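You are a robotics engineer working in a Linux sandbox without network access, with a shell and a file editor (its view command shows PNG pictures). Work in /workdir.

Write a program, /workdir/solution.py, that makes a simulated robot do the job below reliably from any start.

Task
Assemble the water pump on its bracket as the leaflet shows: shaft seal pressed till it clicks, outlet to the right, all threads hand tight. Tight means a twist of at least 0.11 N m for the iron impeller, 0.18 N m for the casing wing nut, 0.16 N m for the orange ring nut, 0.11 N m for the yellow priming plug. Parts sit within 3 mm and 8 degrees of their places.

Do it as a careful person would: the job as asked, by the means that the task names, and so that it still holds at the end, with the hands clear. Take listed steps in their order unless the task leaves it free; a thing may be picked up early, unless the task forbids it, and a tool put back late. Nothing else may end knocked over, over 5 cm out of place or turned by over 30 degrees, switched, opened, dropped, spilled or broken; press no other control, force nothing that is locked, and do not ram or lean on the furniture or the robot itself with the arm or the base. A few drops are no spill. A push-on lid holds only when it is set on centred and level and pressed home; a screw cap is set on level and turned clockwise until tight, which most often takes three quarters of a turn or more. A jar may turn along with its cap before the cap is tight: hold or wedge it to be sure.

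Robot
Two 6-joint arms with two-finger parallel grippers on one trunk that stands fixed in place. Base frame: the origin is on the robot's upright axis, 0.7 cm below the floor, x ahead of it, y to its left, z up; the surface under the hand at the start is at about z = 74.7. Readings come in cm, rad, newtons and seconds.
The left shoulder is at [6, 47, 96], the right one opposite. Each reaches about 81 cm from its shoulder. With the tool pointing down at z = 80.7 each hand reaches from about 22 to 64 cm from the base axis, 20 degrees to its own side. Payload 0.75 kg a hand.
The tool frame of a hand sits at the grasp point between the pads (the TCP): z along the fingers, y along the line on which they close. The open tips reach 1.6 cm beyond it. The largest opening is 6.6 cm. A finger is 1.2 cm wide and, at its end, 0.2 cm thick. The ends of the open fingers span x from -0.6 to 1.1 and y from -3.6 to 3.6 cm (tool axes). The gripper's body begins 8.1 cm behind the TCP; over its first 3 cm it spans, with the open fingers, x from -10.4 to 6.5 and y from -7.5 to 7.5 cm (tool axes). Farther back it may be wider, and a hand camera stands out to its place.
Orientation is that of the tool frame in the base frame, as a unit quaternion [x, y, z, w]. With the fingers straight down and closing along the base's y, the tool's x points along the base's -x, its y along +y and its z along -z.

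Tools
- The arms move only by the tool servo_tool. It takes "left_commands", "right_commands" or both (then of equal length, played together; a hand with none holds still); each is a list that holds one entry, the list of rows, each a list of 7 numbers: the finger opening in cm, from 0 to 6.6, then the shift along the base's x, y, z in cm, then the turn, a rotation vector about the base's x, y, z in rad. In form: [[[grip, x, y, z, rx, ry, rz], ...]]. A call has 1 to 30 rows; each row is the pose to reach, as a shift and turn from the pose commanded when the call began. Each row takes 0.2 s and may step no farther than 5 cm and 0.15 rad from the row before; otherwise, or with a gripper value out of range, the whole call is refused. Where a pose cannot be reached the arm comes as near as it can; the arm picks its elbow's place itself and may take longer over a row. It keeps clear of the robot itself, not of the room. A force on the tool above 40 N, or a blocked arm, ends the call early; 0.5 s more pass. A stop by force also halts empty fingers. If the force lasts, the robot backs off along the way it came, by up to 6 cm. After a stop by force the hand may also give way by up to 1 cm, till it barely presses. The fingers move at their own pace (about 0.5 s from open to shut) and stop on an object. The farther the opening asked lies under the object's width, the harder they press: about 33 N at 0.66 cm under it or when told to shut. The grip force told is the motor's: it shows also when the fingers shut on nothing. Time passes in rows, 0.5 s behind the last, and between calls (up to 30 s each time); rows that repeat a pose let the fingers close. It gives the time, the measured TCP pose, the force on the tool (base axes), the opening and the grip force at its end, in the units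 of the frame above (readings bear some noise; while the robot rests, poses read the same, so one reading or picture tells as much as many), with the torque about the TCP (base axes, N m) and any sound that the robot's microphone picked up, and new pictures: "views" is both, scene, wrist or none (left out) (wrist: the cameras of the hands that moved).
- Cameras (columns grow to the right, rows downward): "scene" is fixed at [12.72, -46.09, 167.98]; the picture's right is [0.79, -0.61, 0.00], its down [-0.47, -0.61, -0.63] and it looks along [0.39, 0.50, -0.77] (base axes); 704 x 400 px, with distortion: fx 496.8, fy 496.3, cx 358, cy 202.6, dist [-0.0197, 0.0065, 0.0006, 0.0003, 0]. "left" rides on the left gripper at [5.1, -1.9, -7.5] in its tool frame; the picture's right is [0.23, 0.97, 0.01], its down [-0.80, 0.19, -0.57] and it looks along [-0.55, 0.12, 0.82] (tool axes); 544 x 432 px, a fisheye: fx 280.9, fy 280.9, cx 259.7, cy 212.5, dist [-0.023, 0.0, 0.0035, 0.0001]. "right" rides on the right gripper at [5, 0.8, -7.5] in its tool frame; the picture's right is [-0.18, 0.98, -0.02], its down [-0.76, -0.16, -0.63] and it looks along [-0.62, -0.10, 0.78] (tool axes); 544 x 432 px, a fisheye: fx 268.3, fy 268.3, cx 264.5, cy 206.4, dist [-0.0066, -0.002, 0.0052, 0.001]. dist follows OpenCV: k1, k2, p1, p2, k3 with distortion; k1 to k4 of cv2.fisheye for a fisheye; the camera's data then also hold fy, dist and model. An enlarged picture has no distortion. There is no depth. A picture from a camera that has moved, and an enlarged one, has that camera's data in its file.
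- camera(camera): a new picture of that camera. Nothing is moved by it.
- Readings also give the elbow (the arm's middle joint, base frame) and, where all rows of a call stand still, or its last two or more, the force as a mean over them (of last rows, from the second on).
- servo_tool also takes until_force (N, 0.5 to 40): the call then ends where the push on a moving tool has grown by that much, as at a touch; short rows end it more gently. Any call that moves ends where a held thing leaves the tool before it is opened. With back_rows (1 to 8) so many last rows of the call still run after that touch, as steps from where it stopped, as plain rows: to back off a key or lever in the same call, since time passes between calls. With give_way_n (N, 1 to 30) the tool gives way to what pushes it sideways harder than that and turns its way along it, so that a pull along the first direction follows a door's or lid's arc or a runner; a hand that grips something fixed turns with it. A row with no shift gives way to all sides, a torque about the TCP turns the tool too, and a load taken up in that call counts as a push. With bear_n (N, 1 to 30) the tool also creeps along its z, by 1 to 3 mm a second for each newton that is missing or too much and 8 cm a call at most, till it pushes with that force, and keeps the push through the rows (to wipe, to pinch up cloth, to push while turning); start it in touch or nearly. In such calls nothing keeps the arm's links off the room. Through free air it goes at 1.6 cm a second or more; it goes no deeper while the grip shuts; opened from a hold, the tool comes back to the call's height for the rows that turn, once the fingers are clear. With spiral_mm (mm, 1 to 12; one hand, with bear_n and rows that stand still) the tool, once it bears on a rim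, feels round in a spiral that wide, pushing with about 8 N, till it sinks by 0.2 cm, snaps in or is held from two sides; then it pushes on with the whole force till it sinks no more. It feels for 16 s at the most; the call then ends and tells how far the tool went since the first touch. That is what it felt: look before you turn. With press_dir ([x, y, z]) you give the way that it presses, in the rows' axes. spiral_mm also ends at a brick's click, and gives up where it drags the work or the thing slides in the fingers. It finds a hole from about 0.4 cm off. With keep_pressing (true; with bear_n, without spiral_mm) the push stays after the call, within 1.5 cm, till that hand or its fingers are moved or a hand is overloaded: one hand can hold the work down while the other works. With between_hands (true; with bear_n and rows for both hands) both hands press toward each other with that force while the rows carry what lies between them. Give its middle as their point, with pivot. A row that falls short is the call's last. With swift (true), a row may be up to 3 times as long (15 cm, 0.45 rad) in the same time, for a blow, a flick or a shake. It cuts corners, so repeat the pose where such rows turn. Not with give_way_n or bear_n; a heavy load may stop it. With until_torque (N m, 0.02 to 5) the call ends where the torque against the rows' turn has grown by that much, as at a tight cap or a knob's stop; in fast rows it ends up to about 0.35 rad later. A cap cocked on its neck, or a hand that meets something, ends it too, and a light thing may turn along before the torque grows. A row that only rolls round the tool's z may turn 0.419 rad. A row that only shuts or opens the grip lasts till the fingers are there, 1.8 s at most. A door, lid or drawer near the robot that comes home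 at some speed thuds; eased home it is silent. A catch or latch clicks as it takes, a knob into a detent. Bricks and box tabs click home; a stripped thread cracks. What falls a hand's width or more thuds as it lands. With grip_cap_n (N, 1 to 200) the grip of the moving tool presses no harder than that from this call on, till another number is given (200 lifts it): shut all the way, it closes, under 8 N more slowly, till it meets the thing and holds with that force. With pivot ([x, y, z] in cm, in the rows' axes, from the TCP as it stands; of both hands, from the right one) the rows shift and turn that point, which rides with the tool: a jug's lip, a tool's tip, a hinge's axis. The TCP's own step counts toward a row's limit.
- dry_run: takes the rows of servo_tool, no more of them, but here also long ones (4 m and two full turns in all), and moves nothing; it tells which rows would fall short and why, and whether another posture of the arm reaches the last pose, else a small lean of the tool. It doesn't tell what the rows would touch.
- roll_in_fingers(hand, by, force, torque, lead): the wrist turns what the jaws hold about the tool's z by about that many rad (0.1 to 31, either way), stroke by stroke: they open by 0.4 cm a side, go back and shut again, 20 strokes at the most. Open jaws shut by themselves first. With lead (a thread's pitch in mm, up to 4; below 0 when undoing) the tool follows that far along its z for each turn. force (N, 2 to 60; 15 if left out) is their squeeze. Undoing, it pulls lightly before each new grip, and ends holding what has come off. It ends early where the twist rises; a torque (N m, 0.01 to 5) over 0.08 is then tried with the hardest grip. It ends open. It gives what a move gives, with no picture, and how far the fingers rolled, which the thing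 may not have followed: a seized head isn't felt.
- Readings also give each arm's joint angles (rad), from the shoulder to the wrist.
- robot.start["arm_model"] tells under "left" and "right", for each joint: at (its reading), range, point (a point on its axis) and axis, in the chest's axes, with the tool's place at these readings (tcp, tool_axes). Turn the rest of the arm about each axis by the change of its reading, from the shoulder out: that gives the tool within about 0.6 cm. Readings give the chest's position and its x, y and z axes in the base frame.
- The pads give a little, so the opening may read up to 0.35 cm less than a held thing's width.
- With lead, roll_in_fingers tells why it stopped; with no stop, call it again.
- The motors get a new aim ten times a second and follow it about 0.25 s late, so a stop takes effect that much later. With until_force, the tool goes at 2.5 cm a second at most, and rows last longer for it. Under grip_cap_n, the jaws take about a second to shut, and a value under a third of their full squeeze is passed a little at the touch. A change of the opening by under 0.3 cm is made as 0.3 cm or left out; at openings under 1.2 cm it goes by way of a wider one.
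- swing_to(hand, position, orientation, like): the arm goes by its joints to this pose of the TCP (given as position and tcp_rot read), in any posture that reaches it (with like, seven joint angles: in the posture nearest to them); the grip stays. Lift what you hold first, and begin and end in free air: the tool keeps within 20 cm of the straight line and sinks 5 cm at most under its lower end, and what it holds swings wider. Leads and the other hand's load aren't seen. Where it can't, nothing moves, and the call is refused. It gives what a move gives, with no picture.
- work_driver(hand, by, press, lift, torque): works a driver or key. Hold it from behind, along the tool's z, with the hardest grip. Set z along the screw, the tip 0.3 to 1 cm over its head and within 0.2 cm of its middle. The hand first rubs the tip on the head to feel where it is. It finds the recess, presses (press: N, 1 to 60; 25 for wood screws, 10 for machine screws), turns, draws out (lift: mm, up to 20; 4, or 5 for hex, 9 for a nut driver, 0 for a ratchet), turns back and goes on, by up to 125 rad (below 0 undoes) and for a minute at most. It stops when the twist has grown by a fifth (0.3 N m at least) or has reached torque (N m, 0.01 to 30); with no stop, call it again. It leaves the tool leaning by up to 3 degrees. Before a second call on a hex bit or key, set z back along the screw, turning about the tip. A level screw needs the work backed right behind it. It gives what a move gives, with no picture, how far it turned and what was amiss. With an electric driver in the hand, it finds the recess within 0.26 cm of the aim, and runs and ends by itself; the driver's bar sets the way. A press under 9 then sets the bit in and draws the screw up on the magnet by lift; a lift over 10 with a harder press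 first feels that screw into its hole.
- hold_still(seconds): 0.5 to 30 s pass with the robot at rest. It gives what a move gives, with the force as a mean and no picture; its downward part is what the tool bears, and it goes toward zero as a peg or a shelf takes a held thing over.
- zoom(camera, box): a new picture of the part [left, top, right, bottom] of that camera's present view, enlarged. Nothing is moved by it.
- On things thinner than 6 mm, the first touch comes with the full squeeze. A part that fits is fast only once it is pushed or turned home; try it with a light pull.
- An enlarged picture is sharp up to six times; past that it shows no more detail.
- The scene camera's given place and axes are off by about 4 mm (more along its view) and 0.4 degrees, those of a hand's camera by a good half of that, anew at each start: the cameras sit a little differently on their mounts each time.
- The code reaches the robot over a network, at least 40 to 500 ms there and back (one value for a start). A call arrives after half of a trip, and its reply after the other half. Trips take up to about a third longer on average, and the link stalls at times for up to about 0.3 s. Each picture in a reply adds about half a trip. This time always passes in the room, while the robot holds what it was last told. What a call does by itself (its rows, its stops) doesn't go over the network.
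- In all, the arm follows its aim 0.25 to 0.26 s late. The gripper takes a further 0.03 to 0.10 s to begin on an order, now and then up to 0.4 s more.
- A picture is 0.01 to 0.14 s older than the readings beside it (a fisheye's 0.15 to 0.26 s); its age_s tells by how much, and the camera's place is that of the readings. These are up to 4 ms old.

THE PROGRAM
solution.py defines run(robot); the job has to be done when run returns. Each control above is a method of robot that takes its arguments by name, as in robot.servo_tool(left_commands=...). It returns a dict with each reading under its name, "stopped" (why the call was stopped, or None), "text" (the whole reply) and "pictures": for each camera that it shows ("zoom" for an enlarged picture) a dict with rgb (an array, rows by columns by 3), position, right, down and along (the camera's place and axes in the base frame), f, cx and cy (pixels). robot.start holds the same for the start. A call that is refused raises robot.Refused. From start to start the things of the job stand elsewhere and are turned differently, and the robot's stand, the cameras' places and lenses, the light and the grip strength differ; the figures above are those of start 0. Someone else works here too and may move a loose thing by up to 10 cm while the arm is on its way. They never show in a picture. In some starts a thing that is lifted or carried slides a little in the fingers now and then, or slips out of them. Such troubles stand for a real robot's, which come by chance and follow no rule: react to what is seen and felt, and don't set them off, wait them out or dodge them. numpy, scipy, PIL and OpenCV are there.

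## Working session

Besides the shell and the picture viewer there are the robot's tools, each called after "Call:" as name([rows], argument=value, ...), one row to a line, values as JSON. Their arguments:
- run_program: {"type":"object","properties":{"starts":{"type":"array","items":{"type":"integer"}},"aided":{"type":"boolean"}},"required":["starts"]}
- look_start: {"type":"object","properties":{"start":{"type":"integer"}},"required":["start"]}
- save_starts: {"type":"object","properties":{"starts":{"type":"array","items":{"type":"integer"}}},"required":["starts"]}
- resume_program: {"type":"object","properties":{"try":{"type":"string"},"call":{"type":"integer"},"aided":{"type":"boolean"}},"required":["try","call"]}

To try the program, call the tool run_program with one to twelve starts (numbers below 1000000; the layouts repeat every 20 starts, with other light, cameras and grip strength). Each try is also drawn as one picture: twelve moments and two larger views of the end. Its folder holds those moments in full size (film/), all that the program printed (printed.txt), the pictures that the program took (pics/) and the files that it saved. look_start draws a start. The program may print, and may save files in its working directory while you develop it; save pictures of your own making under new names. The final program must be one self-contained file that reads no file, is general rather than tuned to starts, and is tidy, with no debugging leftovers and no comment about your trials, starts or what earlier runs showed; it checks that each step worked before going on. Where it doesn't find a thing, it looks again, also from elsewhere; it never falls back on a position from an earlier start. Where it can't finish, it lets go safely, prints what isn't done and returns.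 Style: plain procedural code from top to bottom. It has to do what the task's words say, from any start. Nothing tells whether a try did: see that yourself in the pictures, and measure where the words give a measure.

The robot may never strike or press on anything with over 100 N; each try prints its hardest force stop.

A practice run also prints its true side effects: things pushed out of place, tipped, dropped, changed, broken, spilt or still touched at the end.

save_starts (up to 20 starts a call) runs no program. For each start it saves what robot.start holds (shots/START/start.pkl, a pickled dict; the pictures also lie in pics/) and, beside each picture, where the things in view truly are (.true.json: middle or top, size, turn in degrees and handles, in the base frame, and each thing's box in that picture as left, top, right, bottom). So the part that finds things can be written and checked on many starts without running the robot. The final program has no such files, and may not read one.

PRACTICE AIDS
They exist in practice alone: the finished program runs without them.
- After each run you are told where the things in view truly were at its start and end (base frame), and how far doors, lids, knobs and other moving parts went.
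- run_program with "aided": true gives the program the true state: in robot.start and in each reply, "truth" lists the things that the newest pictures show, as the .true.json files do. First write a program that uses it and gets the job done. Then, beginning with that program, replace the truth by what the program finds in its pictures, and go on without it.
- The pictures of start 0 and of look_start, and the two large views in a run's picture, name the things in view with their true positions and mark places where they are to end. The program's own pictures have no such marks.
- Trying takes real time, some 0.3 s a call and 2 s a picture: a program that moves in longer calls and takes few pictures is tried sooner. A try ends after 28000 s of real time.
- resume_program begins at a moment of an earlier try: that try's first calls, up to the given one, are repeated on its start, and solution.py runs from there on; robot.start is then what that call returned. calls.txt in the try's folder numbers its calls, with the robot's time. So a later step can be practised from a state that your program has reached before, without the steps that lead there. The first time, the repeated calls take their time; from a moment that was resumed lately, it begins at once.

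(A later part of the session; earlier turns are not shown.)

```bash
cd /workdir/dev; cat src/20_motion.py
```

```text
# ---------------------------------------------------------------- motion

def joints_now(hand):
    return inverse(hand, read_pose(hand))


def joints_for(hand, pose):
    return inverse(hand, as_read(hand, pose))


def lag_of(joints):
    """How far friction keeps each moving joint behind its aim."""
    return np.array([0.0015, 0.75 * abs(sag_of(joints)[1]), 0.003, 0, 0, 0])


def sag_of(joints):
    """How far the arm's weight draws each joint past its aim."""
    upper, lower = np.sin(joints[1] + ELBOW_CRANK), np.sin(joints[1] + joints[2])
    return np.array([0, 0.0165 * upper + 0.0095 * lower + 0.0008, 0.004 * lower, 0, 0, 0])


def play(hand, aims, grip=None, **options):
    """Command a run of aims, one a row, and a finger opening. Returns why the arm stopped short, if it did."""
    arm, aims = ARM[hand], np.reshape(aims, (-1, 4, 4))
    arm["grip"] = arm["grip"] if grip is None else float(np.clip(grip, 0, FULL_OPEN))
    for first in range(0, len(aims), 30):
        twists = twist_between(arm["aim"], aims[first:first + 30])
        rows = np.c_[np.full(len(twists), arm["grip"]), twists[:, 3:], twists[:, :3]].round(6).tolist()
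        reply = command("servo_tool", **{hand + "_commands": [rows]}, **options)
        if reply["stopped"] or tail(reply): say('!!', tail(reply))
        if reply["stopped"] or "out of reach" in reply["text"]:
            arm.update(aim=read_pose(hand), slack=lag_of(joints_now(hand)))
            return reply["stopped"] or "out of reach"
        arm["aim"] = nudged(arm["aim"], twists[-1])
    return ""


def paced(poses, pace):
    """Thin a dense run of poses out to rows of at most that many cm, easing in and out."""
    steps = twist_between(poses[:-1], poses[1:])
    cost = np.maximum(norm(steps[:, :3], axis=1) / min(0.13, 0.12 * pace), norm(steps[:, 3:], axis=1) / max(pace, 1.0))
    along = np.r_[0, np.cumsum(cost)]
    ease = min(0.4, along[-1] / 3)
    marks = np.linspace(ease, along[-1] - ease, int(np.ceil(along[-1] - 2 * ease)) + 1)
    return poses[np.r_[np.searchsorted(along, marks) if along[-1] > 0.5 else [], len(poses) - 1].astype(int)]


def follow(hand, stations, grip=None, pace=4.0, trust=0.8, **options):
    """Move the joints through the stations in spite of friction and sag; shift the believed aim by a share of what was missed."""
    arm, aims = ARM[hand], []
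    stations = np.vstack([inverse(hand, arm["aim"]) - arm["slack"] + sag_of(joints_now(hand)), stations])
    path = np.vstack([np.linspace(a, b, 2 + int(abs(b - a).max() / 0.003)) for a, b in zip(stations, stations[1:])])
    for joints, step in zip(path, np.diff(path, axis=0, prepend=path[:1])):
        arm["slack"] = np.clip(arm["slack"] + 10 * step, -lag_of(joints), lag_of(joints))
        aims.append(joints + arm["slack"] - sag_of(joints))
    stopped = play(hand, paced(forward(hand, aims), pace), grip, **options)
    if not stopped:
        arm["aim"] = nudged(arm["aim"], trust * twist_between(forward(hand, path[-1]), read_pose(hand)))
    return stopped


def swing(hand, goal, grip=None, pace=4.0):
    """Go to a true pose by the joints."""
    return follow(hand, joints_for(hand, goal), grip, pace)


def trim(hand, goal, grip=None):
    """One short step that brings the finger tips to their place in the goal, sparing joints that would have to turn back."""
    arm, joints, tip = ARM[hand], joints_now(hand), frame(shift=TIP)
    weight = np.repeat([50.0, 300.0], 3)
    slopes = twist_between(forward(hand, joints) @ tip, forward(hand, joints + 1e-4 * np.eye(6)) @ tip) * weight / 1e-4
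    miss = twist_between(tool_pose(hand) @ tip, goal @ tip) * weight
    effort = np.array([60.0, 40, 40, 20, 20, 10])
    for _ in range(2):
        step = np.linalg.solve(slopes @ slopes.T + np.diag(effort ** 2), slopes @ miss)
        effort[step * arm["slack"] < 0] *= np.array([3, 20, 2, 1, 1, 1])[step * arm["slack"] < 0]
    step *= min(1, 0.03 / (abs(step).max() + 1e-9))
    slack = np.clip(arm["slack"] + np.array([1, 10, 1, 0, 0, 0]) * step * (abs(step) > 0.0005), -lag_of(joints), lag_of(joints))
    aim = inverse(hand, arm["aim"]) + step + slack - arm["slack"]
    arm["slack"] = slack
    return play(hand, forward(hand, aim), grip)


def tip_miss(hand, goal):
    return carry_points(goal, TIP) - carry_points(tool_pose(hand), TIP)


def bearing(hand):
    """Whether the motors tell more of an upward push on the tool than friction alone would."""
    return LINK["readings"][hand + "_contact_force"][2] > 7.5


def settle(hand, goal, tolerance=0.05, tries=6):
    for _ in range(tries):
        if norm(tip_miss(hand, goal) * [1, 1, 0.4]) < tolerance:
            break
        trim(hand, goal)


def sink(hand, goal, step=0.15, steer=1.0, patience=0.1):
    """Go down to the goal in short steps, slower while off centre, or until the tool bears on something. Returns the height left."""
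    refused = 0.0
    for _ in range(70):
        miss = tip_miss(hand, goal)
        if miss[2] > -0.04 or refused > (patience if bearing(hand) else 2.0):
            break
        down = min(-miss[2], np.clip(1.7 * step - 1.2 * steer * norm(miss[:2]), step / 4, step))
        if trim(hand, shifted(goal, miss * [steer - 1, steer - 1, -1] - down * UP)):
            break
        refused = max(0.0, refused + 0.8 * down - (tip_miss(hand, goal)[2] - miss[2]))
    return -tip_miss(hand, goal)[2]


# ---------------------------------------------------------------- keeping clear

def strain(hand, tools):
    """How awkward the tool pose(s) are for the arm; infinite where it cannot get there."""
    _, shoulder, elbow, twist, pitch, roll = np.moveaxis(inverse(hand, tools) - ARM[hand]["offsets"], -1, 0)
    values = np.stack([norm(wrist_offset(hand, tools), axis=-1), shoulder, elbow, abs(twist), pitch, pitch, abs(roll)], -1)
    easy, utmost = np.array([[55.5, 1.0, 2.5, 1.4, 0.65, 1.7, 2.2], [59.55, 1.21, 2.9, 2.6, 0.1, 2.1, 2.85]])
    shares = np.maximum((values - easy) / (utmost - easy), 0)
    return np.where(shares.max(-1) < 1, shares ** 2 @ [2.3, 3, 2, 2, 3.8, 2, 2] + 0.03 * abs(roll), np.inf)


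@cache
def feelers(kind):
    """Points on a finger or on the gripper's body, densest at the finger's end."""
    points = np.vstack([piece_edges(SHAPES[kind][0], UP)[0], solid(kind)["skin"]])
    spacing = 0.3 * 2.0 ** np.digitize(-points[:, 2:], [1.2, 4.7]) if kind == "finger" else np.full((len(points), 1), 1.8)
    return points[np.unique(np.c_[np.round(points / spacing), spacing], axis=0, return_index=True)[1]]


def gripper_points(gaps):
    fingers = [finger for gap in np.ravel(gaps) for finger in gripper_solids(np.eye(4), gap)[:2]]
    return np.vstack([*(carry_points(pose, feelers(kind)) for kind, pose in fingers), feelers("gripper")])


def room_at(points, without=None, most=3.0):
    """Distance of each point from the nearest thing or the robot's own platform, the bench aside."""
    room = np.minimum(ROOM["obstacles"].query(points, distance_upper_bound=most)[0],
                      np.max(points[..., ::2] - PLATFORM, axis=-1).clip(max=most))
    for kind, pose in standing(without):
        near = norm(points - middle_of(kind, pose), axis=-1) < 0.6 * norm(solid(kind)["high"] - solid(kind)["low"]) + most
        if near.any():
            room[near] = np.minimum(room[near], distance_to(kind, pose, points[near]))
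    return room


def crowding(tools, gaps, without=None, margin=0.3, load=None):
    """For each tool pose, 0 where the gripper has all the room it wants at the opening(s) and 1 where it touches something."""
    if len(tools) > 200:
        return np.concatenate([crowding(some, gaps, without, margin, load) for some in np.array_split(tools, 8)])
    own = gripper_points(gaps)
    if load:
        own = np.vstack([own, skin_of(load["kind"], load["held"])[::3]])
    points = carry_points(tools, own)
    room = np.minimum(room_at(points, without), points[..., 2] - ROOM["bench"] + 0.3)
    return np.max(1 - room / np.minimum(margin + 0.12 * norm(own - TIP, axis=1), 2.5), axis=-1, initial=0.0)


def price_of(crowded):
    return 2 * crowded ** 2 + 60 * max(crowded - 0.8, 0)


def cheapest(costs, surcharge, patience=150):
    """Index and total of the cheapest choice, reckoning the surcharge only for those that may still win."""
    best = None, np.inf
    for flat in np.argsort(costs, axis=None)[:patience]:
        index = np.unravel_index(flat, costs.shape)
        if costs[index] >= best[1] - 0.1:
            break
        best = min(best, (index, costs[index] + surcharge(*index)), key=itemgetter(1))
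    return best


def raised(hand, tool, height):
    """The tool pose lifted by that much, and drawn in as far as the arm needs."""
    wrist = wrist_offset(hand, tool) + height * UP
    return shifted(tool, height * UP - unit(wrist * [1, 1, 0]) * max(0, norm(wrist) - 59.6))


def rise(hand, height, grip=None, pace=1.0):
    return follow(hand, [joints_for(hand, raised(hand, tool_pose(hand), share * height)) for share in (0.3, 0.6, 1)], grip, pace)


def travel(hand, goal, grip=None):
    """Go up, over and down to the goal, as low as the things on the way allow."""
    park(OTHER[hand])
    start, load, best = tool_pose(hand), load_of(hand), (np.inf, None)
    hanging = -UP * DROOP * bool(load and load["kind"] == "gasket")
    for height in (0, 5, 9, 13, 17, 22, 28):
        lifts = [max(ROOM["bench"] + height - pose[2, 3], least) for pose, least in ((start, 0), (goal, 1))]
        stations = joints_for(hand, np.array([start, raised(hand, start, lifts[0] / 2), raised(hand, start, lifts[0]),
                                              raised(hand, goal, lifts[1]), raised(hand, goal, lifts[1] / 2), goal]))
        way = shifted(paced(forward(hand, np.linspace(stations[2], stations[3], 200) + ARM[hand]["offsets"]), 2.0), hanging)
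        best = min(best, (crowding(way, max(gap_of(hand), grip or 0), margin=2.5, load=load).max(), stations), key=itemgetter(0))
        if best[0] < 0.2 or norm(twist_between(start, goal) * [10, 10, 6, 1, 1, 0]) < 1.5:
            break
    stopped = follow(hand, best[1][1:], grip, 2.5 if load else 3.5)
    if "left the tool" in stopped and gap_of(hand) > 0.15:    # a soft part that is held lightly can seem lost
        travel(hand, goal, grip)
    elif stopped:
        raise Setback(f"the {hand} arm has not got to its goal: {stopped}")


def park(hand):
    """Take the hand up and out of the way, and right its wrist if that has folded over."""
    goal = leaning(ARM[hand]["shoulder"] + [24, 0, 6], 0.0, 0.1)
    if norm(tool_pose(hand)[:3, 3] - goal[:3, 3]) > 8:
        lifted = raised(hand, tool_pose(hand), max(0, goal[2, 3] - 6 - tool_pose(hand)[2, 3]))
        follow(hand, joints_for(hand, np.array([lifted, goal])))
    if LINK["readings"][hand + "_joint angles"][5] * LINK["robot"].start[hand + "_joint angles"][5] < 0:
        start = LINK["robot"].start
        command("swing_to", hand=hand, position=goal[:3, 3].tolist(), orientation=list(start[hand + "_tcp_rot"]),
                like=[0, *start[hand + "_joint angles"][1:6], 0])
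        ARM[hand].update(aim=read_pose(hand), slack=np.zeros(6))


def viewpoint(point, distance, hands=HANDS, wish=None):
    """A hand and its pose for a free look at the point, from about the direction that is wished for."""
    direction, lean = combinations(np.arange(0, 2 * np.pi, np.pi / 12), np.arange(-0.45, 0.8, 0.15))
    ray = unit(np.array([-0.3, 0, 1]))
    tools = np.array([leaning(point, direction, lean) @ frame(shift=-ARM[hand]["mount"][:3, 3] - distance * ray) for hand in hands])
    sides = -tools[0, :, :3, :3] @ ray
    costs = np.array([strain(hand, own) + 0.01 * norm(tool_pose(hand)[:3, 3] - point) for hand, own in zip(hands, tools)])
    costs += 4 * abs(sides[:, 2] - 0.85) if wish is None else 6 * norm(sides - unit(wish), axis=1)
    screens = [(kind, pose) for kind, pose in standing() if norm(middle_of(kind, pose)[:2] - point[:2]) > 2]

    def surcharge(side, number):
        line = point + np.outer(np.arange(2, distance, 0.7), sides[number])
        hidden = np.sum(ROOM["obstacles"].query(line)[0] < 1.2) + 4 * (not in_sight(point[None], line[-1], screens)[0])
        return min(hidden, 4) + price_of(crowding(tools[side, number], FULL_OPEN, margin=2.5))

    index, cost = cheapest(costs, surcharge)
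    if cost > 20:
        raise Setback("no hand can look there")
    return hands[index[0]], tools[index]


def look_at(point, radius, hands=HANDS, wish=None):
    """Take a hand's camera to the point for an enlarged picture."""
    hand, tool = viewpoint(point, 15 + radius, hands, wish)
    travel(hand, tool, FULL_OPEN)
    command("hold_still", seconds=0.5)
    return close_up(hand, point, radius)
```

```bash
cd /workdir/dev; cat src/45_handle.py
```

```text
# ---------------------------------------------------------------- taking and setting down

STIFFNESS = np.array([43.0, 265, 600, 600, 600, 600])    # of the joints, in N m per rad


def squeeze(hand, opening):
    play(hand, [ARM[hand]["aim"]] * 2, opening)


def same_turn(kind, pose, like):
    """The pose turned about the part's own axis, as far as that changes nothing, to be nearest the other one."""
    turn = inv(pose) @ like
    angle = np.arctan2(turn[1, 0] - turn[0, 1], turn[0, 0] + turn[1, 1])
    return pose @ spin(2, angle - wrapped(angle, 2 * np.pi if kind == "casing" else np.pi if kind in WINGED else 1e-6))


def sway_of(view, screen):
    """How far from its known place the pump shows in this picture."""
    return fit(assembly(), [view], np.repeat([0.001, 0.08], 3), [screen], (6, 3, 1.5))[0]


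def sight(hand, name, reach, on_pump=False):
    """Measure anew where the part is. Returns whether it was seen."""
    body = BODY[name]
    kind, old = body["kind"], body["pose"]
    view = close_up(hand, skin_of(kind, old), reach + 0.6 + on_pump)
    if on_pump:
        view["pose"] = inv(sway_of(view, (kind, old))) @ view["pose"]
    guesses = turned(old, middle_of(kind, old), np.arange(-3, 5) * np.pi / 8 if kind in WINGED else 0.0)
    others = [(other["kind"], other["pose"]) for other in BODY.values() if other is not body]
    pose, likeness = recognise(kind, guesses, [view], [reach, reach, 0.25 if on_pump else 0.12], others)
    if not on_pump or likeness < -0.1: say('sight', name, twist_between(old, same_turn(kind, pose, old)) * [57, 57, 57, 10, 10, 10], likeness)
    show('sight', view, [(kind, pose)], standing(name))
    seen = likeness > (-0.22 if on_pump else -0.15)
    if seen:
        body["pose"] = same_turn(kind, pose, old)
    return seen


def levelled(pose):
    """The pose stood upright if it nearly is."""
    return frame(UP * yaw_of(pose), pose[:3, 3]) if tilt_of(pose) < 0.08 else pose


def depth_of(body, tool):
    """How far the finger tips are below the top of the part."""
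    return skin_of(body["kind"], body["pose"])[:, 2].max() - carry_points(tool, TIP)[2]


def way_out(body):
    """The shift by which a part that lies under an overhang of the pump comes free of it."""
    offset = middle_of(body["kind"], body["pose"]) - BODY["bracket"]["pose"][:3, 3]
    column = np.vstack(skin_of(body["kind"], body["pose"])[::2] + np.arange(1, 10, 0.5)[:, None, None] * UP)
    shifts = np.outer(np.arange(0, 4.1, 0.5), unit(offset * [1, 1, 0])) * (body["pose"][2, 3] < ROOM["bench"] + 2)
    return max(shifts, key=lambda shift: min(0.6, *(distance_to(*piece, column + shift).min() for piece in assembly())))


def take(hand, name, grip, width):
    """Go to the part, grip it and lift it."""
    body = BODY[name]
    kind = body["kind"]
    thin, soft = kind in ("shim", "washer"), kind == "neck ring"
    above = depth_of(body, body["pose"] @ grip) + 0.6
    travel(hand, raised(hand, levelled(body["pose"]) @ grip, above + 1.2), width + 1.0)
    for reach, height in ((0.8, above), (0.25, min(above, 0.45))):
        if not sight(hand, name, reach):
            raise Setback(f"the {name} is not where it was")
        goal = levelled(body["pose"]) @ grip
        sink(hand, shifted(goal, height * UP), 0.5)
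        settle(hand, shifted(goal, height * UP), 0.08)
    for last in (False, False, True):
        if sink(hand, shifted(goal, -(0.05 + 0.15 * thin) * UP), 0.2) > 0.1 * thin - 0.28 or last:
            break
        say('overshot', tip_miss(hand, goal) * 10)
        rise(hand, 1.2)
    say('at grip', tip_miss(hand, goal) * 10, LINK['readings'][hand + '_contact_force'][2])
    squeeze(hand, (width - 0.33) * soft)
    say('gap', gap_of(hand), width, LINK['readings'][hand + '_gripper_force'])
    if not (soft or 0.3 * width < gap_of(hand) < width + 0.3):
        raise Setback(f"the fingers have missed the {name}")
    held, shift = inv(tool_pose(hand)) @ levelled(body["pose"]), way_out(body)
    if shift.any():
        say('way out', shift)
        follow(hand, joints_for(hand, shifted(tool_pose(hand), 0.7 * UP + np.outer([0.2, 1], shift))), pace=1.0)
    if "force" in rise(hand, 2.5) or gap_of(hand) < 0.15:
        raise Setback(f"the {name} does not come up")
    body.update(hand=hand, held=held)
    if kind != "gasket":
        watch(hand)


def watch(hand, seat=None):
    """Measure how the part sits in the fingers and, given its seat, where that is from this posture."""
    body, tool = load_of(hand), tool_pose(hand)
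    kind, pose = body["kind"], tool @ body["held"]
    view = close_up(hand, np.vstack([skin_of(kind, pose), skin_of(kind, pose if seat is None else seat)]), 1.0)
    found, likeness = recognise(kind, pose, [view], [0.6 if kind == "neck ring" else 0.3] * 2 + [0.3], assembly(), 0.1)
    if likeness < -0.05:
        hinge = tool @ frame(shift=TIP)
        guesses = [turned(hinge @ spin(1, tilt) @ inv(hinge) @ pose, hinge[:3, 3], turn)
                   for tilt, turn in zip(*combinations(np.arange(-0.8, 0.9, 0.2), [-0.35, 0, 0.35]))]
        slipped, better = recognise(kind, guesses, [view], [0.8, 0.8, 0.8], assembly(), 0.15, 4)
        if better > likeness + 0.03:
            found, likeness = slipped, better
    found = same_turn(kind, fit([(kind, found)], [view], np.repeat([0.05, 0.1], 3), assembly(), (2, 1.2))[0] @ found, pose)
    play_left = max(distance_to(*finger, skin_of(kind, found)).min() for finger in gripper_solids(tool, gap_of(hand))[:2])
    change = twist_between(body['held'], inv(tool) @ found) * [57, 57, 57, 10, 10, 10]; show('watch', view, [(kind, found)], assembly())
    if seat is None or likeness < -0.25 or play_left > 0.45: say('watch', change.round(1), likeness, play_left)
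    if likeness < -0.25 or play_left > 0.45 or gap_of(hand) < 0.15:
        raise Setback(f"the {kind} is not seen in the fingers")
    body.update(pose=found, held=inv(tool) @ found)
    if seat is None:
        return None
    seen = sway_of(view, (kind, found)) @ seat
    say('watch', change.round(1), likeness, 'sway', ((seen - seat)[:3, 3] * 10).round(1), 'off', (twist_between(seen, found) * [57, 57, 57, 10, 10, 10]).round(1))
    if kind == "plug" and in_sight(skin_of("washer", BODY["washer"]["pose"]), view["pose"][:3, 3],
                                   [(kind, found), *hands_in(view)]).mean() > 0.5:
        if not (sight(hand, "washer", 0.4, True) and on_guide("washer", 0.45)):
            raise Setback("the washer has shifted")
        say('washer', (BODY["washer"]["pose"] - seats_of('washer')[0])[:3, 3] * 10)
    return seen


def let_go(hand, opening=None):
    """Open the fingers, by default just as far as the held part needs."""
    body = load_of(hand)
    if body:
        body.update(hand=None, pose=tool_pose(hand) @ body["held"])
    squeeze(hand, opening or gap_of(hand) + {"neck ring": 0.75, "gasket": 0.5}.get(body and body["kind"], 1.0))


def set_down(hand, goal):
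    body = load_of(hand)
    tool = goal @ inv(body["held"])
    travel(hand, raised(hand, tool, 1.2))
    sink(hand, shifted(tool, -0.3 * UP), 0.25, 0.3)
    let_go(hand)
    rise(hand, depth_of(body, tool_pose(hand)) + 2)


def insert(hand, name, seat):
    """Lower the held part over its guide until it is down and centred."""
    body = BODY[name]
    _, height, enough, lowest = np.multiply(SEATS[body["kind"]], ROOM["size"])

    def tool_for(above):
        lead = (BODY["washer"]["pose"] - seat)[:3, 3] * [1, 1, 0] if name == "plug" and above > 0.8 else 0
        tool = shifted(seen, above * UP + lead) @ inv(body["held"])
        if tool[2, 2] > -0.25 or norm(wrist_offset(hand, tool)) > 60 or crowding(shifted(tool, 1.2 * UP), gap_of(hand), name) > 1.2:
            raise Setback(f"the {name} has turned in the fingers")
        return tool

    seen = seat
    travel(hand, raised(hand, tool_for(lowest), height + 1.5 - lowest))
    seen = watch(hand, seat)
    for count in range(12):
        follow(hand, joints_for(hand, tool_for(height + 0.8)), pace=1.0)
        sink(hand, tool_for(height + 0.35), 0.3)
        seen = shifted(watch(hand, seat), spin(2, 2.4 * count)[:3, 0] * 0.015 * max(count - 3, 0) * (height > enough))
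        settle(hand, tool_for(height + 0.2), 0.05, 8)
        say('aligned', (tip_miss(hand, tool_for(height)) * 10).round(1))
        for above, step, steer in ((height - 0.15, 0.15, 0.7), (height - 0.45, 0.15, 0.7), (lowest, 0.3, 0.4)):
            if sink(hand, tool_for(max(above, lowest)), step, steer) > 0.2 or above <= lowest:
                break
        say('down', (tip_miss(hand, tool_for(lowest)) * 10).round(1), LINK['readings'][hand + '_contact_force'], near_truth(body))
        if name == "neck ring" and tip_miss(hand, tool_for(enough))[2] > 0:
            return    # it bends over the neck, and drops into place once it is let go
        seen = watch(hand, seat)
        *aside, height = (body["pose"] - seen)[:3, 3]
        if height < enough and norm(aside) < CENTRED.get(name, 0.8) * (0.6 + 0.05 * count):
            return
    raise Setback(f"the {name} does not go on")


def lay_gasket(hand, seat):
    """Lower the limp gasket between the studs, land its far side beyond the lip and draw it back against it."""
    tool = seat @ inv(BODY["gasket"]["held"])
    across = unit((seat[:3, 3] - carry_points(tool, TIP)) * [1, 1, 0])
    travel(hand, raised(hand, tool, 7.5 + DROOP))
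    for height, lead, step in ((6.3 + DROOP, 0.1, 0.5), (1 + DROOP, 0.25, 0.7), (DROOP, 0.4, 0.3), (1.4, 0.1, 0.25), (0.9, 0, 0.25)):
        goal = raised(hand, shifted(tool, lead * across), height)
        sink(hand, goal, step)
        say('gasket', height, tip_miss(hand, goal) * 10, near_truth(dict(BODY['gasket'], pose=seat)))
        if gap_of(hand) < 0.15:
            raise Setback("the gasket has slipped out")
        if height == 1 + DROOP:
            tool = sway_of(close_up(hand, skin_of("gasket", seat), 1.0), ("gasket", shifted(seat, DROOP * UP))) @ tool


def press_home(hand):
    """Bear down on the held part, each time harder or a little to another side, until it is heard to snap in."""
    aim, joints, tip = ARM[hand]["aim"], joints_now(hand), frame(shift=TIP)
    levers = twist_between(forward(hand, joints) @ tip, forward(hand, joints + 1e-4 * np.eye(6)) @ tip)[:, 3:] / 1e-2
    for count, force in enumerate((20, 20, 23, 23, 26, 26, 29, 32)):
        push = spin(2, joints[0] + 2.4 * (count - 1))[:3, :3] @ [-5 * (count > 0), 0, -force]
        shares = np.interp(np.arange(28), [0, 15, 19, 26], [0, 1, 1, 0])
        if play(hand, forward(hand, inverse(hand, aim) + np.outer(shares, levers @ push / STIFFNESS))):
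            play(hand, aim)
        say('press', force, LINK['heard'], LINK['readings'][hand + '_position'], LINK['readings'][hand + '_contact_force'])
        if LINK["heard"].endswith(("snap", "click")):
            return
        rise(hand, 0.5)
        play(hand, aim)
    raise Setback("the seal has not clicked")


def nudge_gasket(seat):
    """Push the gasket off the lip: set the shut fingers beside it where it stands out, and open them."""
    body = BODY["gasket"]
    tools, _, prices = grips_of("gasket")
    off = (body["pose"] - seat)[:3, 3] * [1, 1, 0]
    outward = unit((carry_points(seat @ tools, [TIP])[:, 0] - seat[:3, 3]) * [1, 1, 0])
    goals = shifted(seat @ tools, outward * (0.8 + norm(off)) + 0.06 * UP)
    costs = np.array([grip_costs(hand, "gasket", seat) for hand in HANDS]) + prices + 30 * (1 - outward @ unit(off))
    index, cost = cheapest(costs, lambda _, grip: price_of(
        crowding(shifted(goals[grip], np.outer([0.4, 2, 4], UP)), [0, 1.2], "gasket").max()))
    if cost > 25:
        raise Setback("no finger gets beside the gasket")
    hand, goal = HANDS[index[0]], goals[index[1]]
    travel(hand, raised(hand, goal, 1.5), 0)
    sink(hand, goal, 0.3)
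    for _ in range(8):
        if 0.12 < norm(tip_miss(hand, goal) * [1, 1, 2]) < 1:
            trim(hand, goal)
    say('nudge', hand, off * 10, cost, tip_miss(hand, goal) * 10)
    squeeze(hand, 1.0 + 2 * norm(off))
    squeeze(hand, 0)
    rise(hand, 5, FULL_OPEN / 4)
    return hand
```

```bash
cd /workdir/dev; cat src/60_job.py; cat src/40_plan.py
```

```text
# ---------------------------------------------------------------- the job

# A seat's height over the flange; and over that seat, where the part meets its guide, the highest at which it is down,
# and how far it is lowered.
Seat = namedtuple("Seat", "height entry down lowest")
SEATS = {"seal": Seat(0, 2.5, 0.6, 0.25), "shim": Seat(1.16, 1.34, 0.85, 0), "impeller": Seat(1.4, 1.14, 0.85, 0),
         "gasket": Seat(0, 4.5, 1.2, 0.9), "diffuser": Seat(0, 2.8, 0.2, -0.2), "neck ring": Seat(3.2, 1.77, 1.45, 0.95),
         "casing": Seat(0.3, 5.7, 0.3, -0.2), "wing nut": Seat(4.6, 1.4, 1.15, 0), "washer": Seat(4.63, 0.1, 0.3, 0),
         "plug": Seat(3.72, 1.13, 0.65, 0), "valve": Seat(6.31, 0.72, 0.3, -0.2), "hose tail": Seat(7.33, 1.25, 0.3, -0.2),
         "ring nut": Seat(5.96, 4.03, 0.85, 0)}
PATIENCE = 7200    # s after which no new step is begun
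NO_SEATS = np.zeros((0, 4, 4))
CENTRED = {"gasket": 0.13, "washer": 0.28}    # parts that nothing guides, and how far off centre they may lie


def seats_of(name):
    """The poses in which the part may end."""
    kind = kind_of(name)
    place = UP * SEATS[kind].height + (PORT * [1, 1, 0] if kind in ("washer", "plug") else 0)
    if kind == "wing nut":
        place = carry_points(spin(2, STUD_ANGLES[int(name[-1]) - 1]), place + [STUD_CIRCLE, 0, 0])
    return BODY["bracket"]["pose"] @ frame(np.outer([0] if kind == "casing" else ALL_ROUND, UP), place * ROOM["size"])


def on_guide(name, reach=0.3):
    """Whether the part stands upright over its seat, as low as it gets by itself."""
    pose = BODY[name]["pose"]
    *aside, height = (pose - seats_of(name)[0])[:3, 3]
    return norm(aside) < reach and -0.5 < height < SEATS[kind_of(name)].down + 0.1 and tilt_of(pose) < 0.25


def in_place(name):
    """Whether the part, as it was last seen, sits level in its seat."""
    pose, seat = BODY[name]["pose"], seats_of(name)[0]
    *aside, height = (pose - seat)[:3, 3]
    return (norm(aside) < CENTRED.get(name, 0.25) and height < 0.3 and tilt_of(pose) < 0.025 + 0.1 * (name != "gasket")
            and (name != "casing" or abs(wrapped(yaw_of(pose) - yaw_of(seat))) < 0.1))


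def carry(name, seats=NO_SEATS):
    """Take the part to one of the seats and return the hand that holds it there, or else set it down on an empty place."""
    cost, hand, grip, width, goal = choose_move(name, seats)
    if cost > 55:
        raise Setback(f"no grip reaches the {name}")
    take(hand, name, grip, width)
    if any(np.allclose(goal, seat) for seat in seats):
        LINK["heard"] = ""
        if name == "gasket":
            lay_gasket(hand, goal)
        else:
            insert(hand, name, goal)
        return hand
    set_down(hand, goal)
    look_again(name)
    return None


def confirm(hand, name, seat):
    """Draw the hand back and see whether the part sits in its place."""
    body = BODY[name]
    rise(hand, max(depth_of(body, tool_pose(hand)) + 2.5, 0.5))
    if name in ("gasket", "neck ring"):
        squeeze(hand, 3 if name == "gasket" else FULL_OPEN)
        body["pose"] = seat
    if not sight(hand, name, 0.4, True):
        raise Setback(f"the {name} is not seen in its place")
    say('SEATED', name, (twist_between(seat, body['pose']) * [57, 57, 0, 10, 10, 10]).round(1), near_truth(body))
    return in_place(name)


def mount(name):
    """Take the part one move further: to a stop on the bench, or into its place, made fast and seen to sit there."""
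    body, seat = BODY[name], seats_of(name)[0]
    kind = body["kind"]
    if kind in TIGHT and on_guide(name) or kind == "gasket" and on_guide(name, 0.7) or kind != "seal" and in_place(name):
        hand = min(HANDS, key=lambda hand: norm((tool_pose(hand) - seat)[:3, 3]))
    elif not (hand := carry(name, seats_of(name))):
        return
    if kind == "seal":
        press_home(hand)
    if kind in TIGHT:
        hand = screw_home(hand, name, seat)
    elif body["hand"]:
        let_go(hand)
    for _ in range(8):
        if confirm(hand, name, seat) or kind in TIGHT:
            place = body["pose"] if kind == "washer" else seat
            body.update(mounted=True, pose=frame(UP * yaw_of(body["pose"] if kind in WINGED else seat), place[:3, 3]))
            return
        if kind != "gasket" or not on_guide(name, 0.7):
            break
        hand = nudge_gasket(seat)
    raise Setback(f"the {name} does not sit in its place")


def cost_if(name, supposed):
    """How hard the part would be to take if other parts were at the supposed poses."""
    actual = {other: BODY[other] for other in supposed if other in BODY and other != name}
    BODY.update({other: dict(body, pose=supposed[other]) for other, body in actual.items()})
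    cost = choose_move(name, NO_SEATS)[0]
    BODY.update(actual)
    return min(cost, 60)


def hindrances(name):
    """Loose parts that are better moved first: they bar the way to this one, or the casing would bar the way to them."""
    place = (seats_of(name)[0] if name == "casing" else BODY[name]["pose"])[:3, 3]
    near = [other for other in left_over()[1:] if other in BODY and norm(BODY[other]["pose"][:3, 3] - place) < 20]
    if name == "casing":
        pump = {other: seats_of(other)[0] for other in ("casing", "hose tail")}
        return [other for other in near if cost_if(other, pump) > cost_if(other, {}) + 2]
    cost = cost_if(name, {})
    return [other for other in near if cost > 15 and cost_if(name, {other: np.eye(4)}) + cost_if(other, {}) < cost - 8]


def look_again(name):
    """Forget the part unless a close look finds it where it is thought to be."""
    inspect(name, BODY.pop(name)["pose"], 2)


def find_again(name):
    """Go over the whole bench and the pump again for a part that is not where it was thought to be."""
    for hand in HANDS:
        park(hand)
    views = survey("left") + survey("right")
    layer_at = layers_of(views)
    if not (any(search(name, views, places_on_bench(name, layer_at, thorough), thorough) for thorough in (False, True))
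            or search(name, views, places_on_pump(name, views), True)):
        raise Setback(f"the {name} is not to be seen")
    ROOM["edges"] = raised_edges(views)
    map_obstacles()


def lay_down(hand, name):
    """Lift the held part off the pump and put it on the bench."""
    held = BODY[name]["held"]
    BODY[name]["pose"] = tool_pose(hand) @ held
    if not rise(hand, SEATS[kind_of(name)].entry + 1):
        places = resting_poses(name)
        tools = places @ inv(held)
        set_down(hand, places[np.argmin(strain(hand, tools) + tools[:, 2, 2] + 3 * crowding(tools, gap_of(hand), name) ** 2)])


def free_hands():
    """Put down what is held, unless it is on its thread, and draw both hands up."""
    for name, body in BODY.items():
        if body["hand"] and gap_of(body["hand"]) > 0.15 and not (body["kind"] in TIGHT and on_guide(name)):
            attempt(lay_down, body["hand"], name)
    for hand in HANDS:
        if load_of(hand) or tool_pose(hand)[2, 3] < ROOM["bench"] + 20:
            let_go(hand)
            rise(hand, 4)


def check_washer():
    """The washer lies loose until the plug is through it: see that it is still in its place."""
    look_again("washer")
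    if "washer" in BODY:
        BODY["washer"]["mounted"] = on_guide("washer", 0.38)


def attempt(step, *arguments):
    """Carry out a step. Returns whether it worked."""
    try:
        step(*arguments)
    except (Setback, LINK["robot"].Refused) as trouble:
        say('SETBACK', trouble)
        return False
    return True


def assemble():
    """Mount the parts in the leaflet's order; after a setback, look where things are and try anew."""
    tries = dict.fromkeys(ORDER, 0)
    while left_over() and tries[left_over()[0]] < 12 and LINK["readings"]["t"] < PATIENCE:
        name, step = left_over()[0], mount
        if name not in BODY:
            step = find_again
        elif movable := [other for other in hindrances(name) if tries[other] < 2]:
            name, step = movable[0], carry
        tries[name] += 1
        dump(f'{name} {step.__name__}')
        if not attempt(step, name):
            attempt(free_hands)
            if name in BODY:
                attempt(look_again, name)
            if left_over()[0] == "plug" and not ("plug" in BODY and on_guide("plug")):
                attempt(check_washer)


def left_over():
    return [name for name in ORDER if not BODY.get(name, {}).get("mounted")]


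def run(robot):
    begin(robot)
    try:
        if any(attempt(take_stock) for _ in range(3)):
            assemble()
    finally:
        attempt(free_hands)
        for hand in HANDS:
            attempt(park, hand)
        print("Not mounted: " + ", ".join(left_over()) if left_over() else "The pump is assembled.")


# ---------------------------------------------------------------- choosing grips

ALL_ROUND = np.arange(24) * np.pi / 12


def pinch(height, width, depth, floor, directions=range(0, 180, 15), price=0.0, aside=0.0, tipped=0.0):
    """A way to hold a part: at that height and width, that deep between the fingers, which stay above the floor."""
    directions = np.radians(np.r_[directions, np.add(directions, 180)])
    return dict(height=height, width=width, depth=depth, floor=floor, directions=directions, price=price, aside=aside, tipped=tipped)


PINCHES = {
    "seal": [pinch(0.7, 2.45, 0.4, 0.15)],
    "shim": [pinch(0.1, 2.23, 0.1, -0.01)],
    "impeller": [pinch(2.05, 1.92, 0.45, 1.48)],
    "gasket": [pinch(0.15, 0.6, 0.15, -0.01, aside=side) for side in (4.9, -4.9)],
    "diffuser": [pinch(4.2, 3.04, 0.6, 3.4)],
    "neck ring": [*[pinch(0.32, 0.64, 0.22, 0.06, aside=side) for side in (1.92, -1.92)], pinch(0.32, 4.4, 0.22, 0.06, price=25.0)],
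    "casing": [pinch(5.7, 4.0, 0.8, 4.5)],
    "wing nut": [pinch(0.6, 1.2, 0.3, 0.15, [-20, -10, 0, 10, 20]),
                 *[pinch(0.6, 1.25, 0.3, 0.25, [-20, 20], 1.5, tipped=angle) for angle in (0.17, -0.17)],
                 pinch(1.05, 2.85, 0.55, 0.2, [90], 0.5), pinch(1.05, 2.8, 0.55, 0.2, [80, 100, 110], 1.0),
                 *[pinch(1.05, 2.85, 0.55, 0.3, [80, 100], 2.0, tipped=angle) for angle in (0.14, -0.14)],
                 pinch(1.05, 2.85, 0.08, 0.2, [90], 2.5)],
    "washer": [pinch(0.125, 2.2, 0.125, -0.01)],
    "plug": [pinch(2.25, 0.5, 0.5, 1.6, [0]), pinch(2.5, 0.5, 0.3, 1.6, [0], 1.0), pinch(2.25, 0.75, 0.5, 1.6, [-10, 10], 1.5),
             pinch(2.2, 2.18, 0.5, 1.6, [90], 1.0), pinch(2.2, 2.18, 0.5, 1.6, [80, 100], 1.5),
             pinch(1.28, 2.25, 0.4, -1, price=2.0), pinch(1.43, 2.85, 0.3, -1, [0], 3.0, tipped=QUARTER)],
    "valve": [pinch(1.7, 1.58, 0.45, 1.15)],
    "hose tail": [pinch(3.2, 2.4, 0.8, 0.6)],
    "ring nut": [pinch(1.1, 5.16, 0.6, 0.3)],
}
# holds aslant the wings, which are steady only while the nut is on its stud
TURNING_PINCHES = {"wing nut": [pinch(1.05, width, 0.55, 0.2, [direction], 2.0 + 5 * abs(angle), tipped=angle)
                                for direction, width in ((120, 2.6), (130, 2.25), (140, 1.7)) for angle in (0, 0.17, -0.17)]}


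@cache
def grips_of(kind, turning=False):
    """Tool poses in the part's own frame, the widths that they hold, and how poor they are."""
    size, found = ROOM["size"], []
    for way in PINCHES[kind] + TURNING_PINCHES.get(kind, []) * turning:
        direction, lean = combinations(way["directions"], np.r_[-3.1:-1.25:0.2, -1.2:1.25:0.1, 1.3:3.2:0.2])
        sine = abs(np.sin(lean))
        too_low = np.maximum(way["depth"] * np.maximum(np.cos(lean), 0) + 0.5 * sine - way["height"] + way["floor"], 0)
        to_corner = np.minimum(too_low / (sine + 1e-6), 1.3 * sine)
        spot = TIP + np.c_[to_corner * np.sign(lean), np.full(len(lean), way["aside"] * size), too_low - to_corner * sine - way["depth"]]
        tools = (frame(np.outer(direction, UP), UP * way["height"] * size) @ spin(0, way["tipped"]) @ spin(1, np.pi - lean)
                 @ frame(shift=-spot))
        points = gripper_points(way["width"] * size + 0.2)
        fits = distance_to(kind, np.eye(4), carry_points(tools, points[points[:, 2] > -4][::2])).min(1) > -0.02
        found.append((tools[fits], np.full(fits.sum(), way["width"] * size), way["price"] + 6 * (to_corner * sine)[fits]))
    return [np.concatenate(column) for column in zip(*found)]


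def grip_costs(hand, kind, pose, lift=1.5):
    """For each grip on the part at that pose, how awkward it is there and that much higher, the things around it aside."""
    tools = pose @ grips_of(kind)[0]
    lowest = skin_of(kind, pose)[:, 2].min()
    corners = np.vstack([piece["corners"].reshape(-1, 3) for piece in SHAPES["gripper"]])
    fine = ((tools[:, 2, 2] < -0.3) & (abs(tools[:, 2, 1]) < 0.45)
            & (carry_points(tools, corners)[..., 2].min(1) > np.clip(lowest, ROOM["bench"], ROOM["bench"] + 1) + 0.5)
            & (carry_points(tools, TIP + [[0.5, 0, 0], [-0.5, 0, 0]])[..., 2].min(1) > lowest - 0.1))
    costs = np.full(len(tools), np.inf)
    costs[fine] = (np.maximum(strain(hand, tools[fine]), strain(hand, shifted(tools[fine], lift * UP)))
                   + 1.5 * np.arccos(-tools[fine, 2, 2].clip(-1)) ** 2 + 12 * tools[fine, 2, 1] ** 2)
    return costs


def free_spot(name):
    """The best empty place on the bench that both hands reach."""
    spots = np.column_stack(combinations(np.arange(29, 43, 1.5), np.arange(-15, 15.1, 1.5), [ROOM["bench"] + 1]))
    merit = np.minimum(room_at(spots, name, 14) - radius_of(kind_of(name)), 7) - 0.2 * norm(spots[:, :2] - [34, 0], axis=1)
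    return spots[merit.argmax()] - UP


def resting_poses(name):
    """Poses in which the part can be set down on an empty place, to be taken anew."""
    kind, pose = BODY[name]["kind"], BODY[name]["pose"]
    lies = ([frame(shift=-middle_of(kind, pose)) @ pose] * bool(tilt_of(pose) > 0.8) + [np.eye(4)] * (kind != "plug")
            + [spin(0, 1.7), spin(0, -1.7)] * bool(tilt_of(pose) > 2.3))
    spot = free_spot(name)
    return np.concatenate([frame(np.outer(ALL_ROUND[::2], UP), spot - UP * skin_of(kind, lie)[:, 2].min()) @ lie
                           for lie in lies or [np.eye(4)]])


def plan_carry(name, seats, askew=0.0):
    """The part's next move, to a seat or to a stop on the bench: its cost, the hand, the grip and its width, and the goal."""
    kind, lying = BODY[name]["kind"], BODY[name]["pose"]
    pose = turned(lying, middle_of(kind, lying), askew)
    tools, widths, prices = grips_of(kind)
    goals = np.concatenate([seats, resting_poses(name)])
    clear_at = SEATS[kind].entry + 0.4 if kind == "neck ring" else 0.7 * SEATS[kind].down
    ends = np.concatenate([shifted(seats, clear_at * UP), goals[len(seats):]])
    taking = np.array([grip_costs(hand, kind, pose) for hand in HANDS]) + prices
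    giving = np.array([[grip_costs(hand, kind, goal, SEATS[kind].entry + 0.7) for hand in HANDS] for goal in goals])
    if kind in TIGHT:
        giving[:len(seats)] += sum(np.minimum(np.roll(giving[:len(seats)], back, 0), 4) for back in (1, 2, 3, 4)) / 4
    known = {}

    def cramped(place, grip):
        tool = place @ tools[grip]
        key = (np.round(tool, 2) + 0.0).tobytes(), widths[grip]
        if key not in known:
            known[key] = price_of(crowding(shifted(tool, np.outer([0, 1.2, 2.5], UP)), widths[grip] + [0, 0.8], name).max())
            if known[key] < 20:
                screens = standing(name) + gripper_solids(shifted(tool, UP / 2), widths[grip])[:2]
                seen = in_sight(skin_of(kind, place)[::9] + UP / 2, carry_points(tool, [5, 0, -7.5]) + UP / 2, screens)
                known[key] += 6 * (1 - seen.mean()) ** 2
        return known[key]

    onward = np.zeros(len(goals))
    for stop in range(len(seats), len(goals)):
        cost = cheapest(giving[:len(seats)] + giving[stop] + prices,
                        lambda seat, _, grip: cramped(ends[seat], grip) + cramped(goals[stop], grip), 12)[1]
        onward[stop] = bool(len(seats)) * (3 + min(cost, 30)) + 0.3 * tilt_of(goals[stop])
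    index, cost = cheapest(giving + taking + onward[:, None, None],
                           lambda goal, _, grip: cramped(pose, grip) + (cramped(pose, grip) < 20 and cramped(ends[goal], grip)), 3000)
    if len(seats): say('plan', name, askew, index and (HANDS[index[1]], bool(index[0] < len(seats)), np.degrees(np.pi - tilt_of(np.array([pose, goals[index[0]]]) @ tools[index[2]])).round(), widths[index[2]].round(1)), cost, 'checks', len(known))
    goal, side, grip = index or (0, 0, 0)
    return cost + 15 * abs(askew), HANDS[side], inv(lying) @ pose @ tools[grip], widths[grip] + 2 * abs(askew), goals[goal]


def choose_move(name, seats):
    """Plan the part's next move; one that lies awkwardly may be gripped askew, so that the fingers turn it into line."""
    move = plan_carry(name, seats)
    if move[0] > 12 and (tilt_of(BODY[name]["pose"]) > 0.3 or kind_of(name) in WINGED):
        move = min([move, *(plan_carry(name, seats, askew) for askew in (0.25, -0.25, 0.55, -0.55))], key=itemgetter(0))
    return move
```

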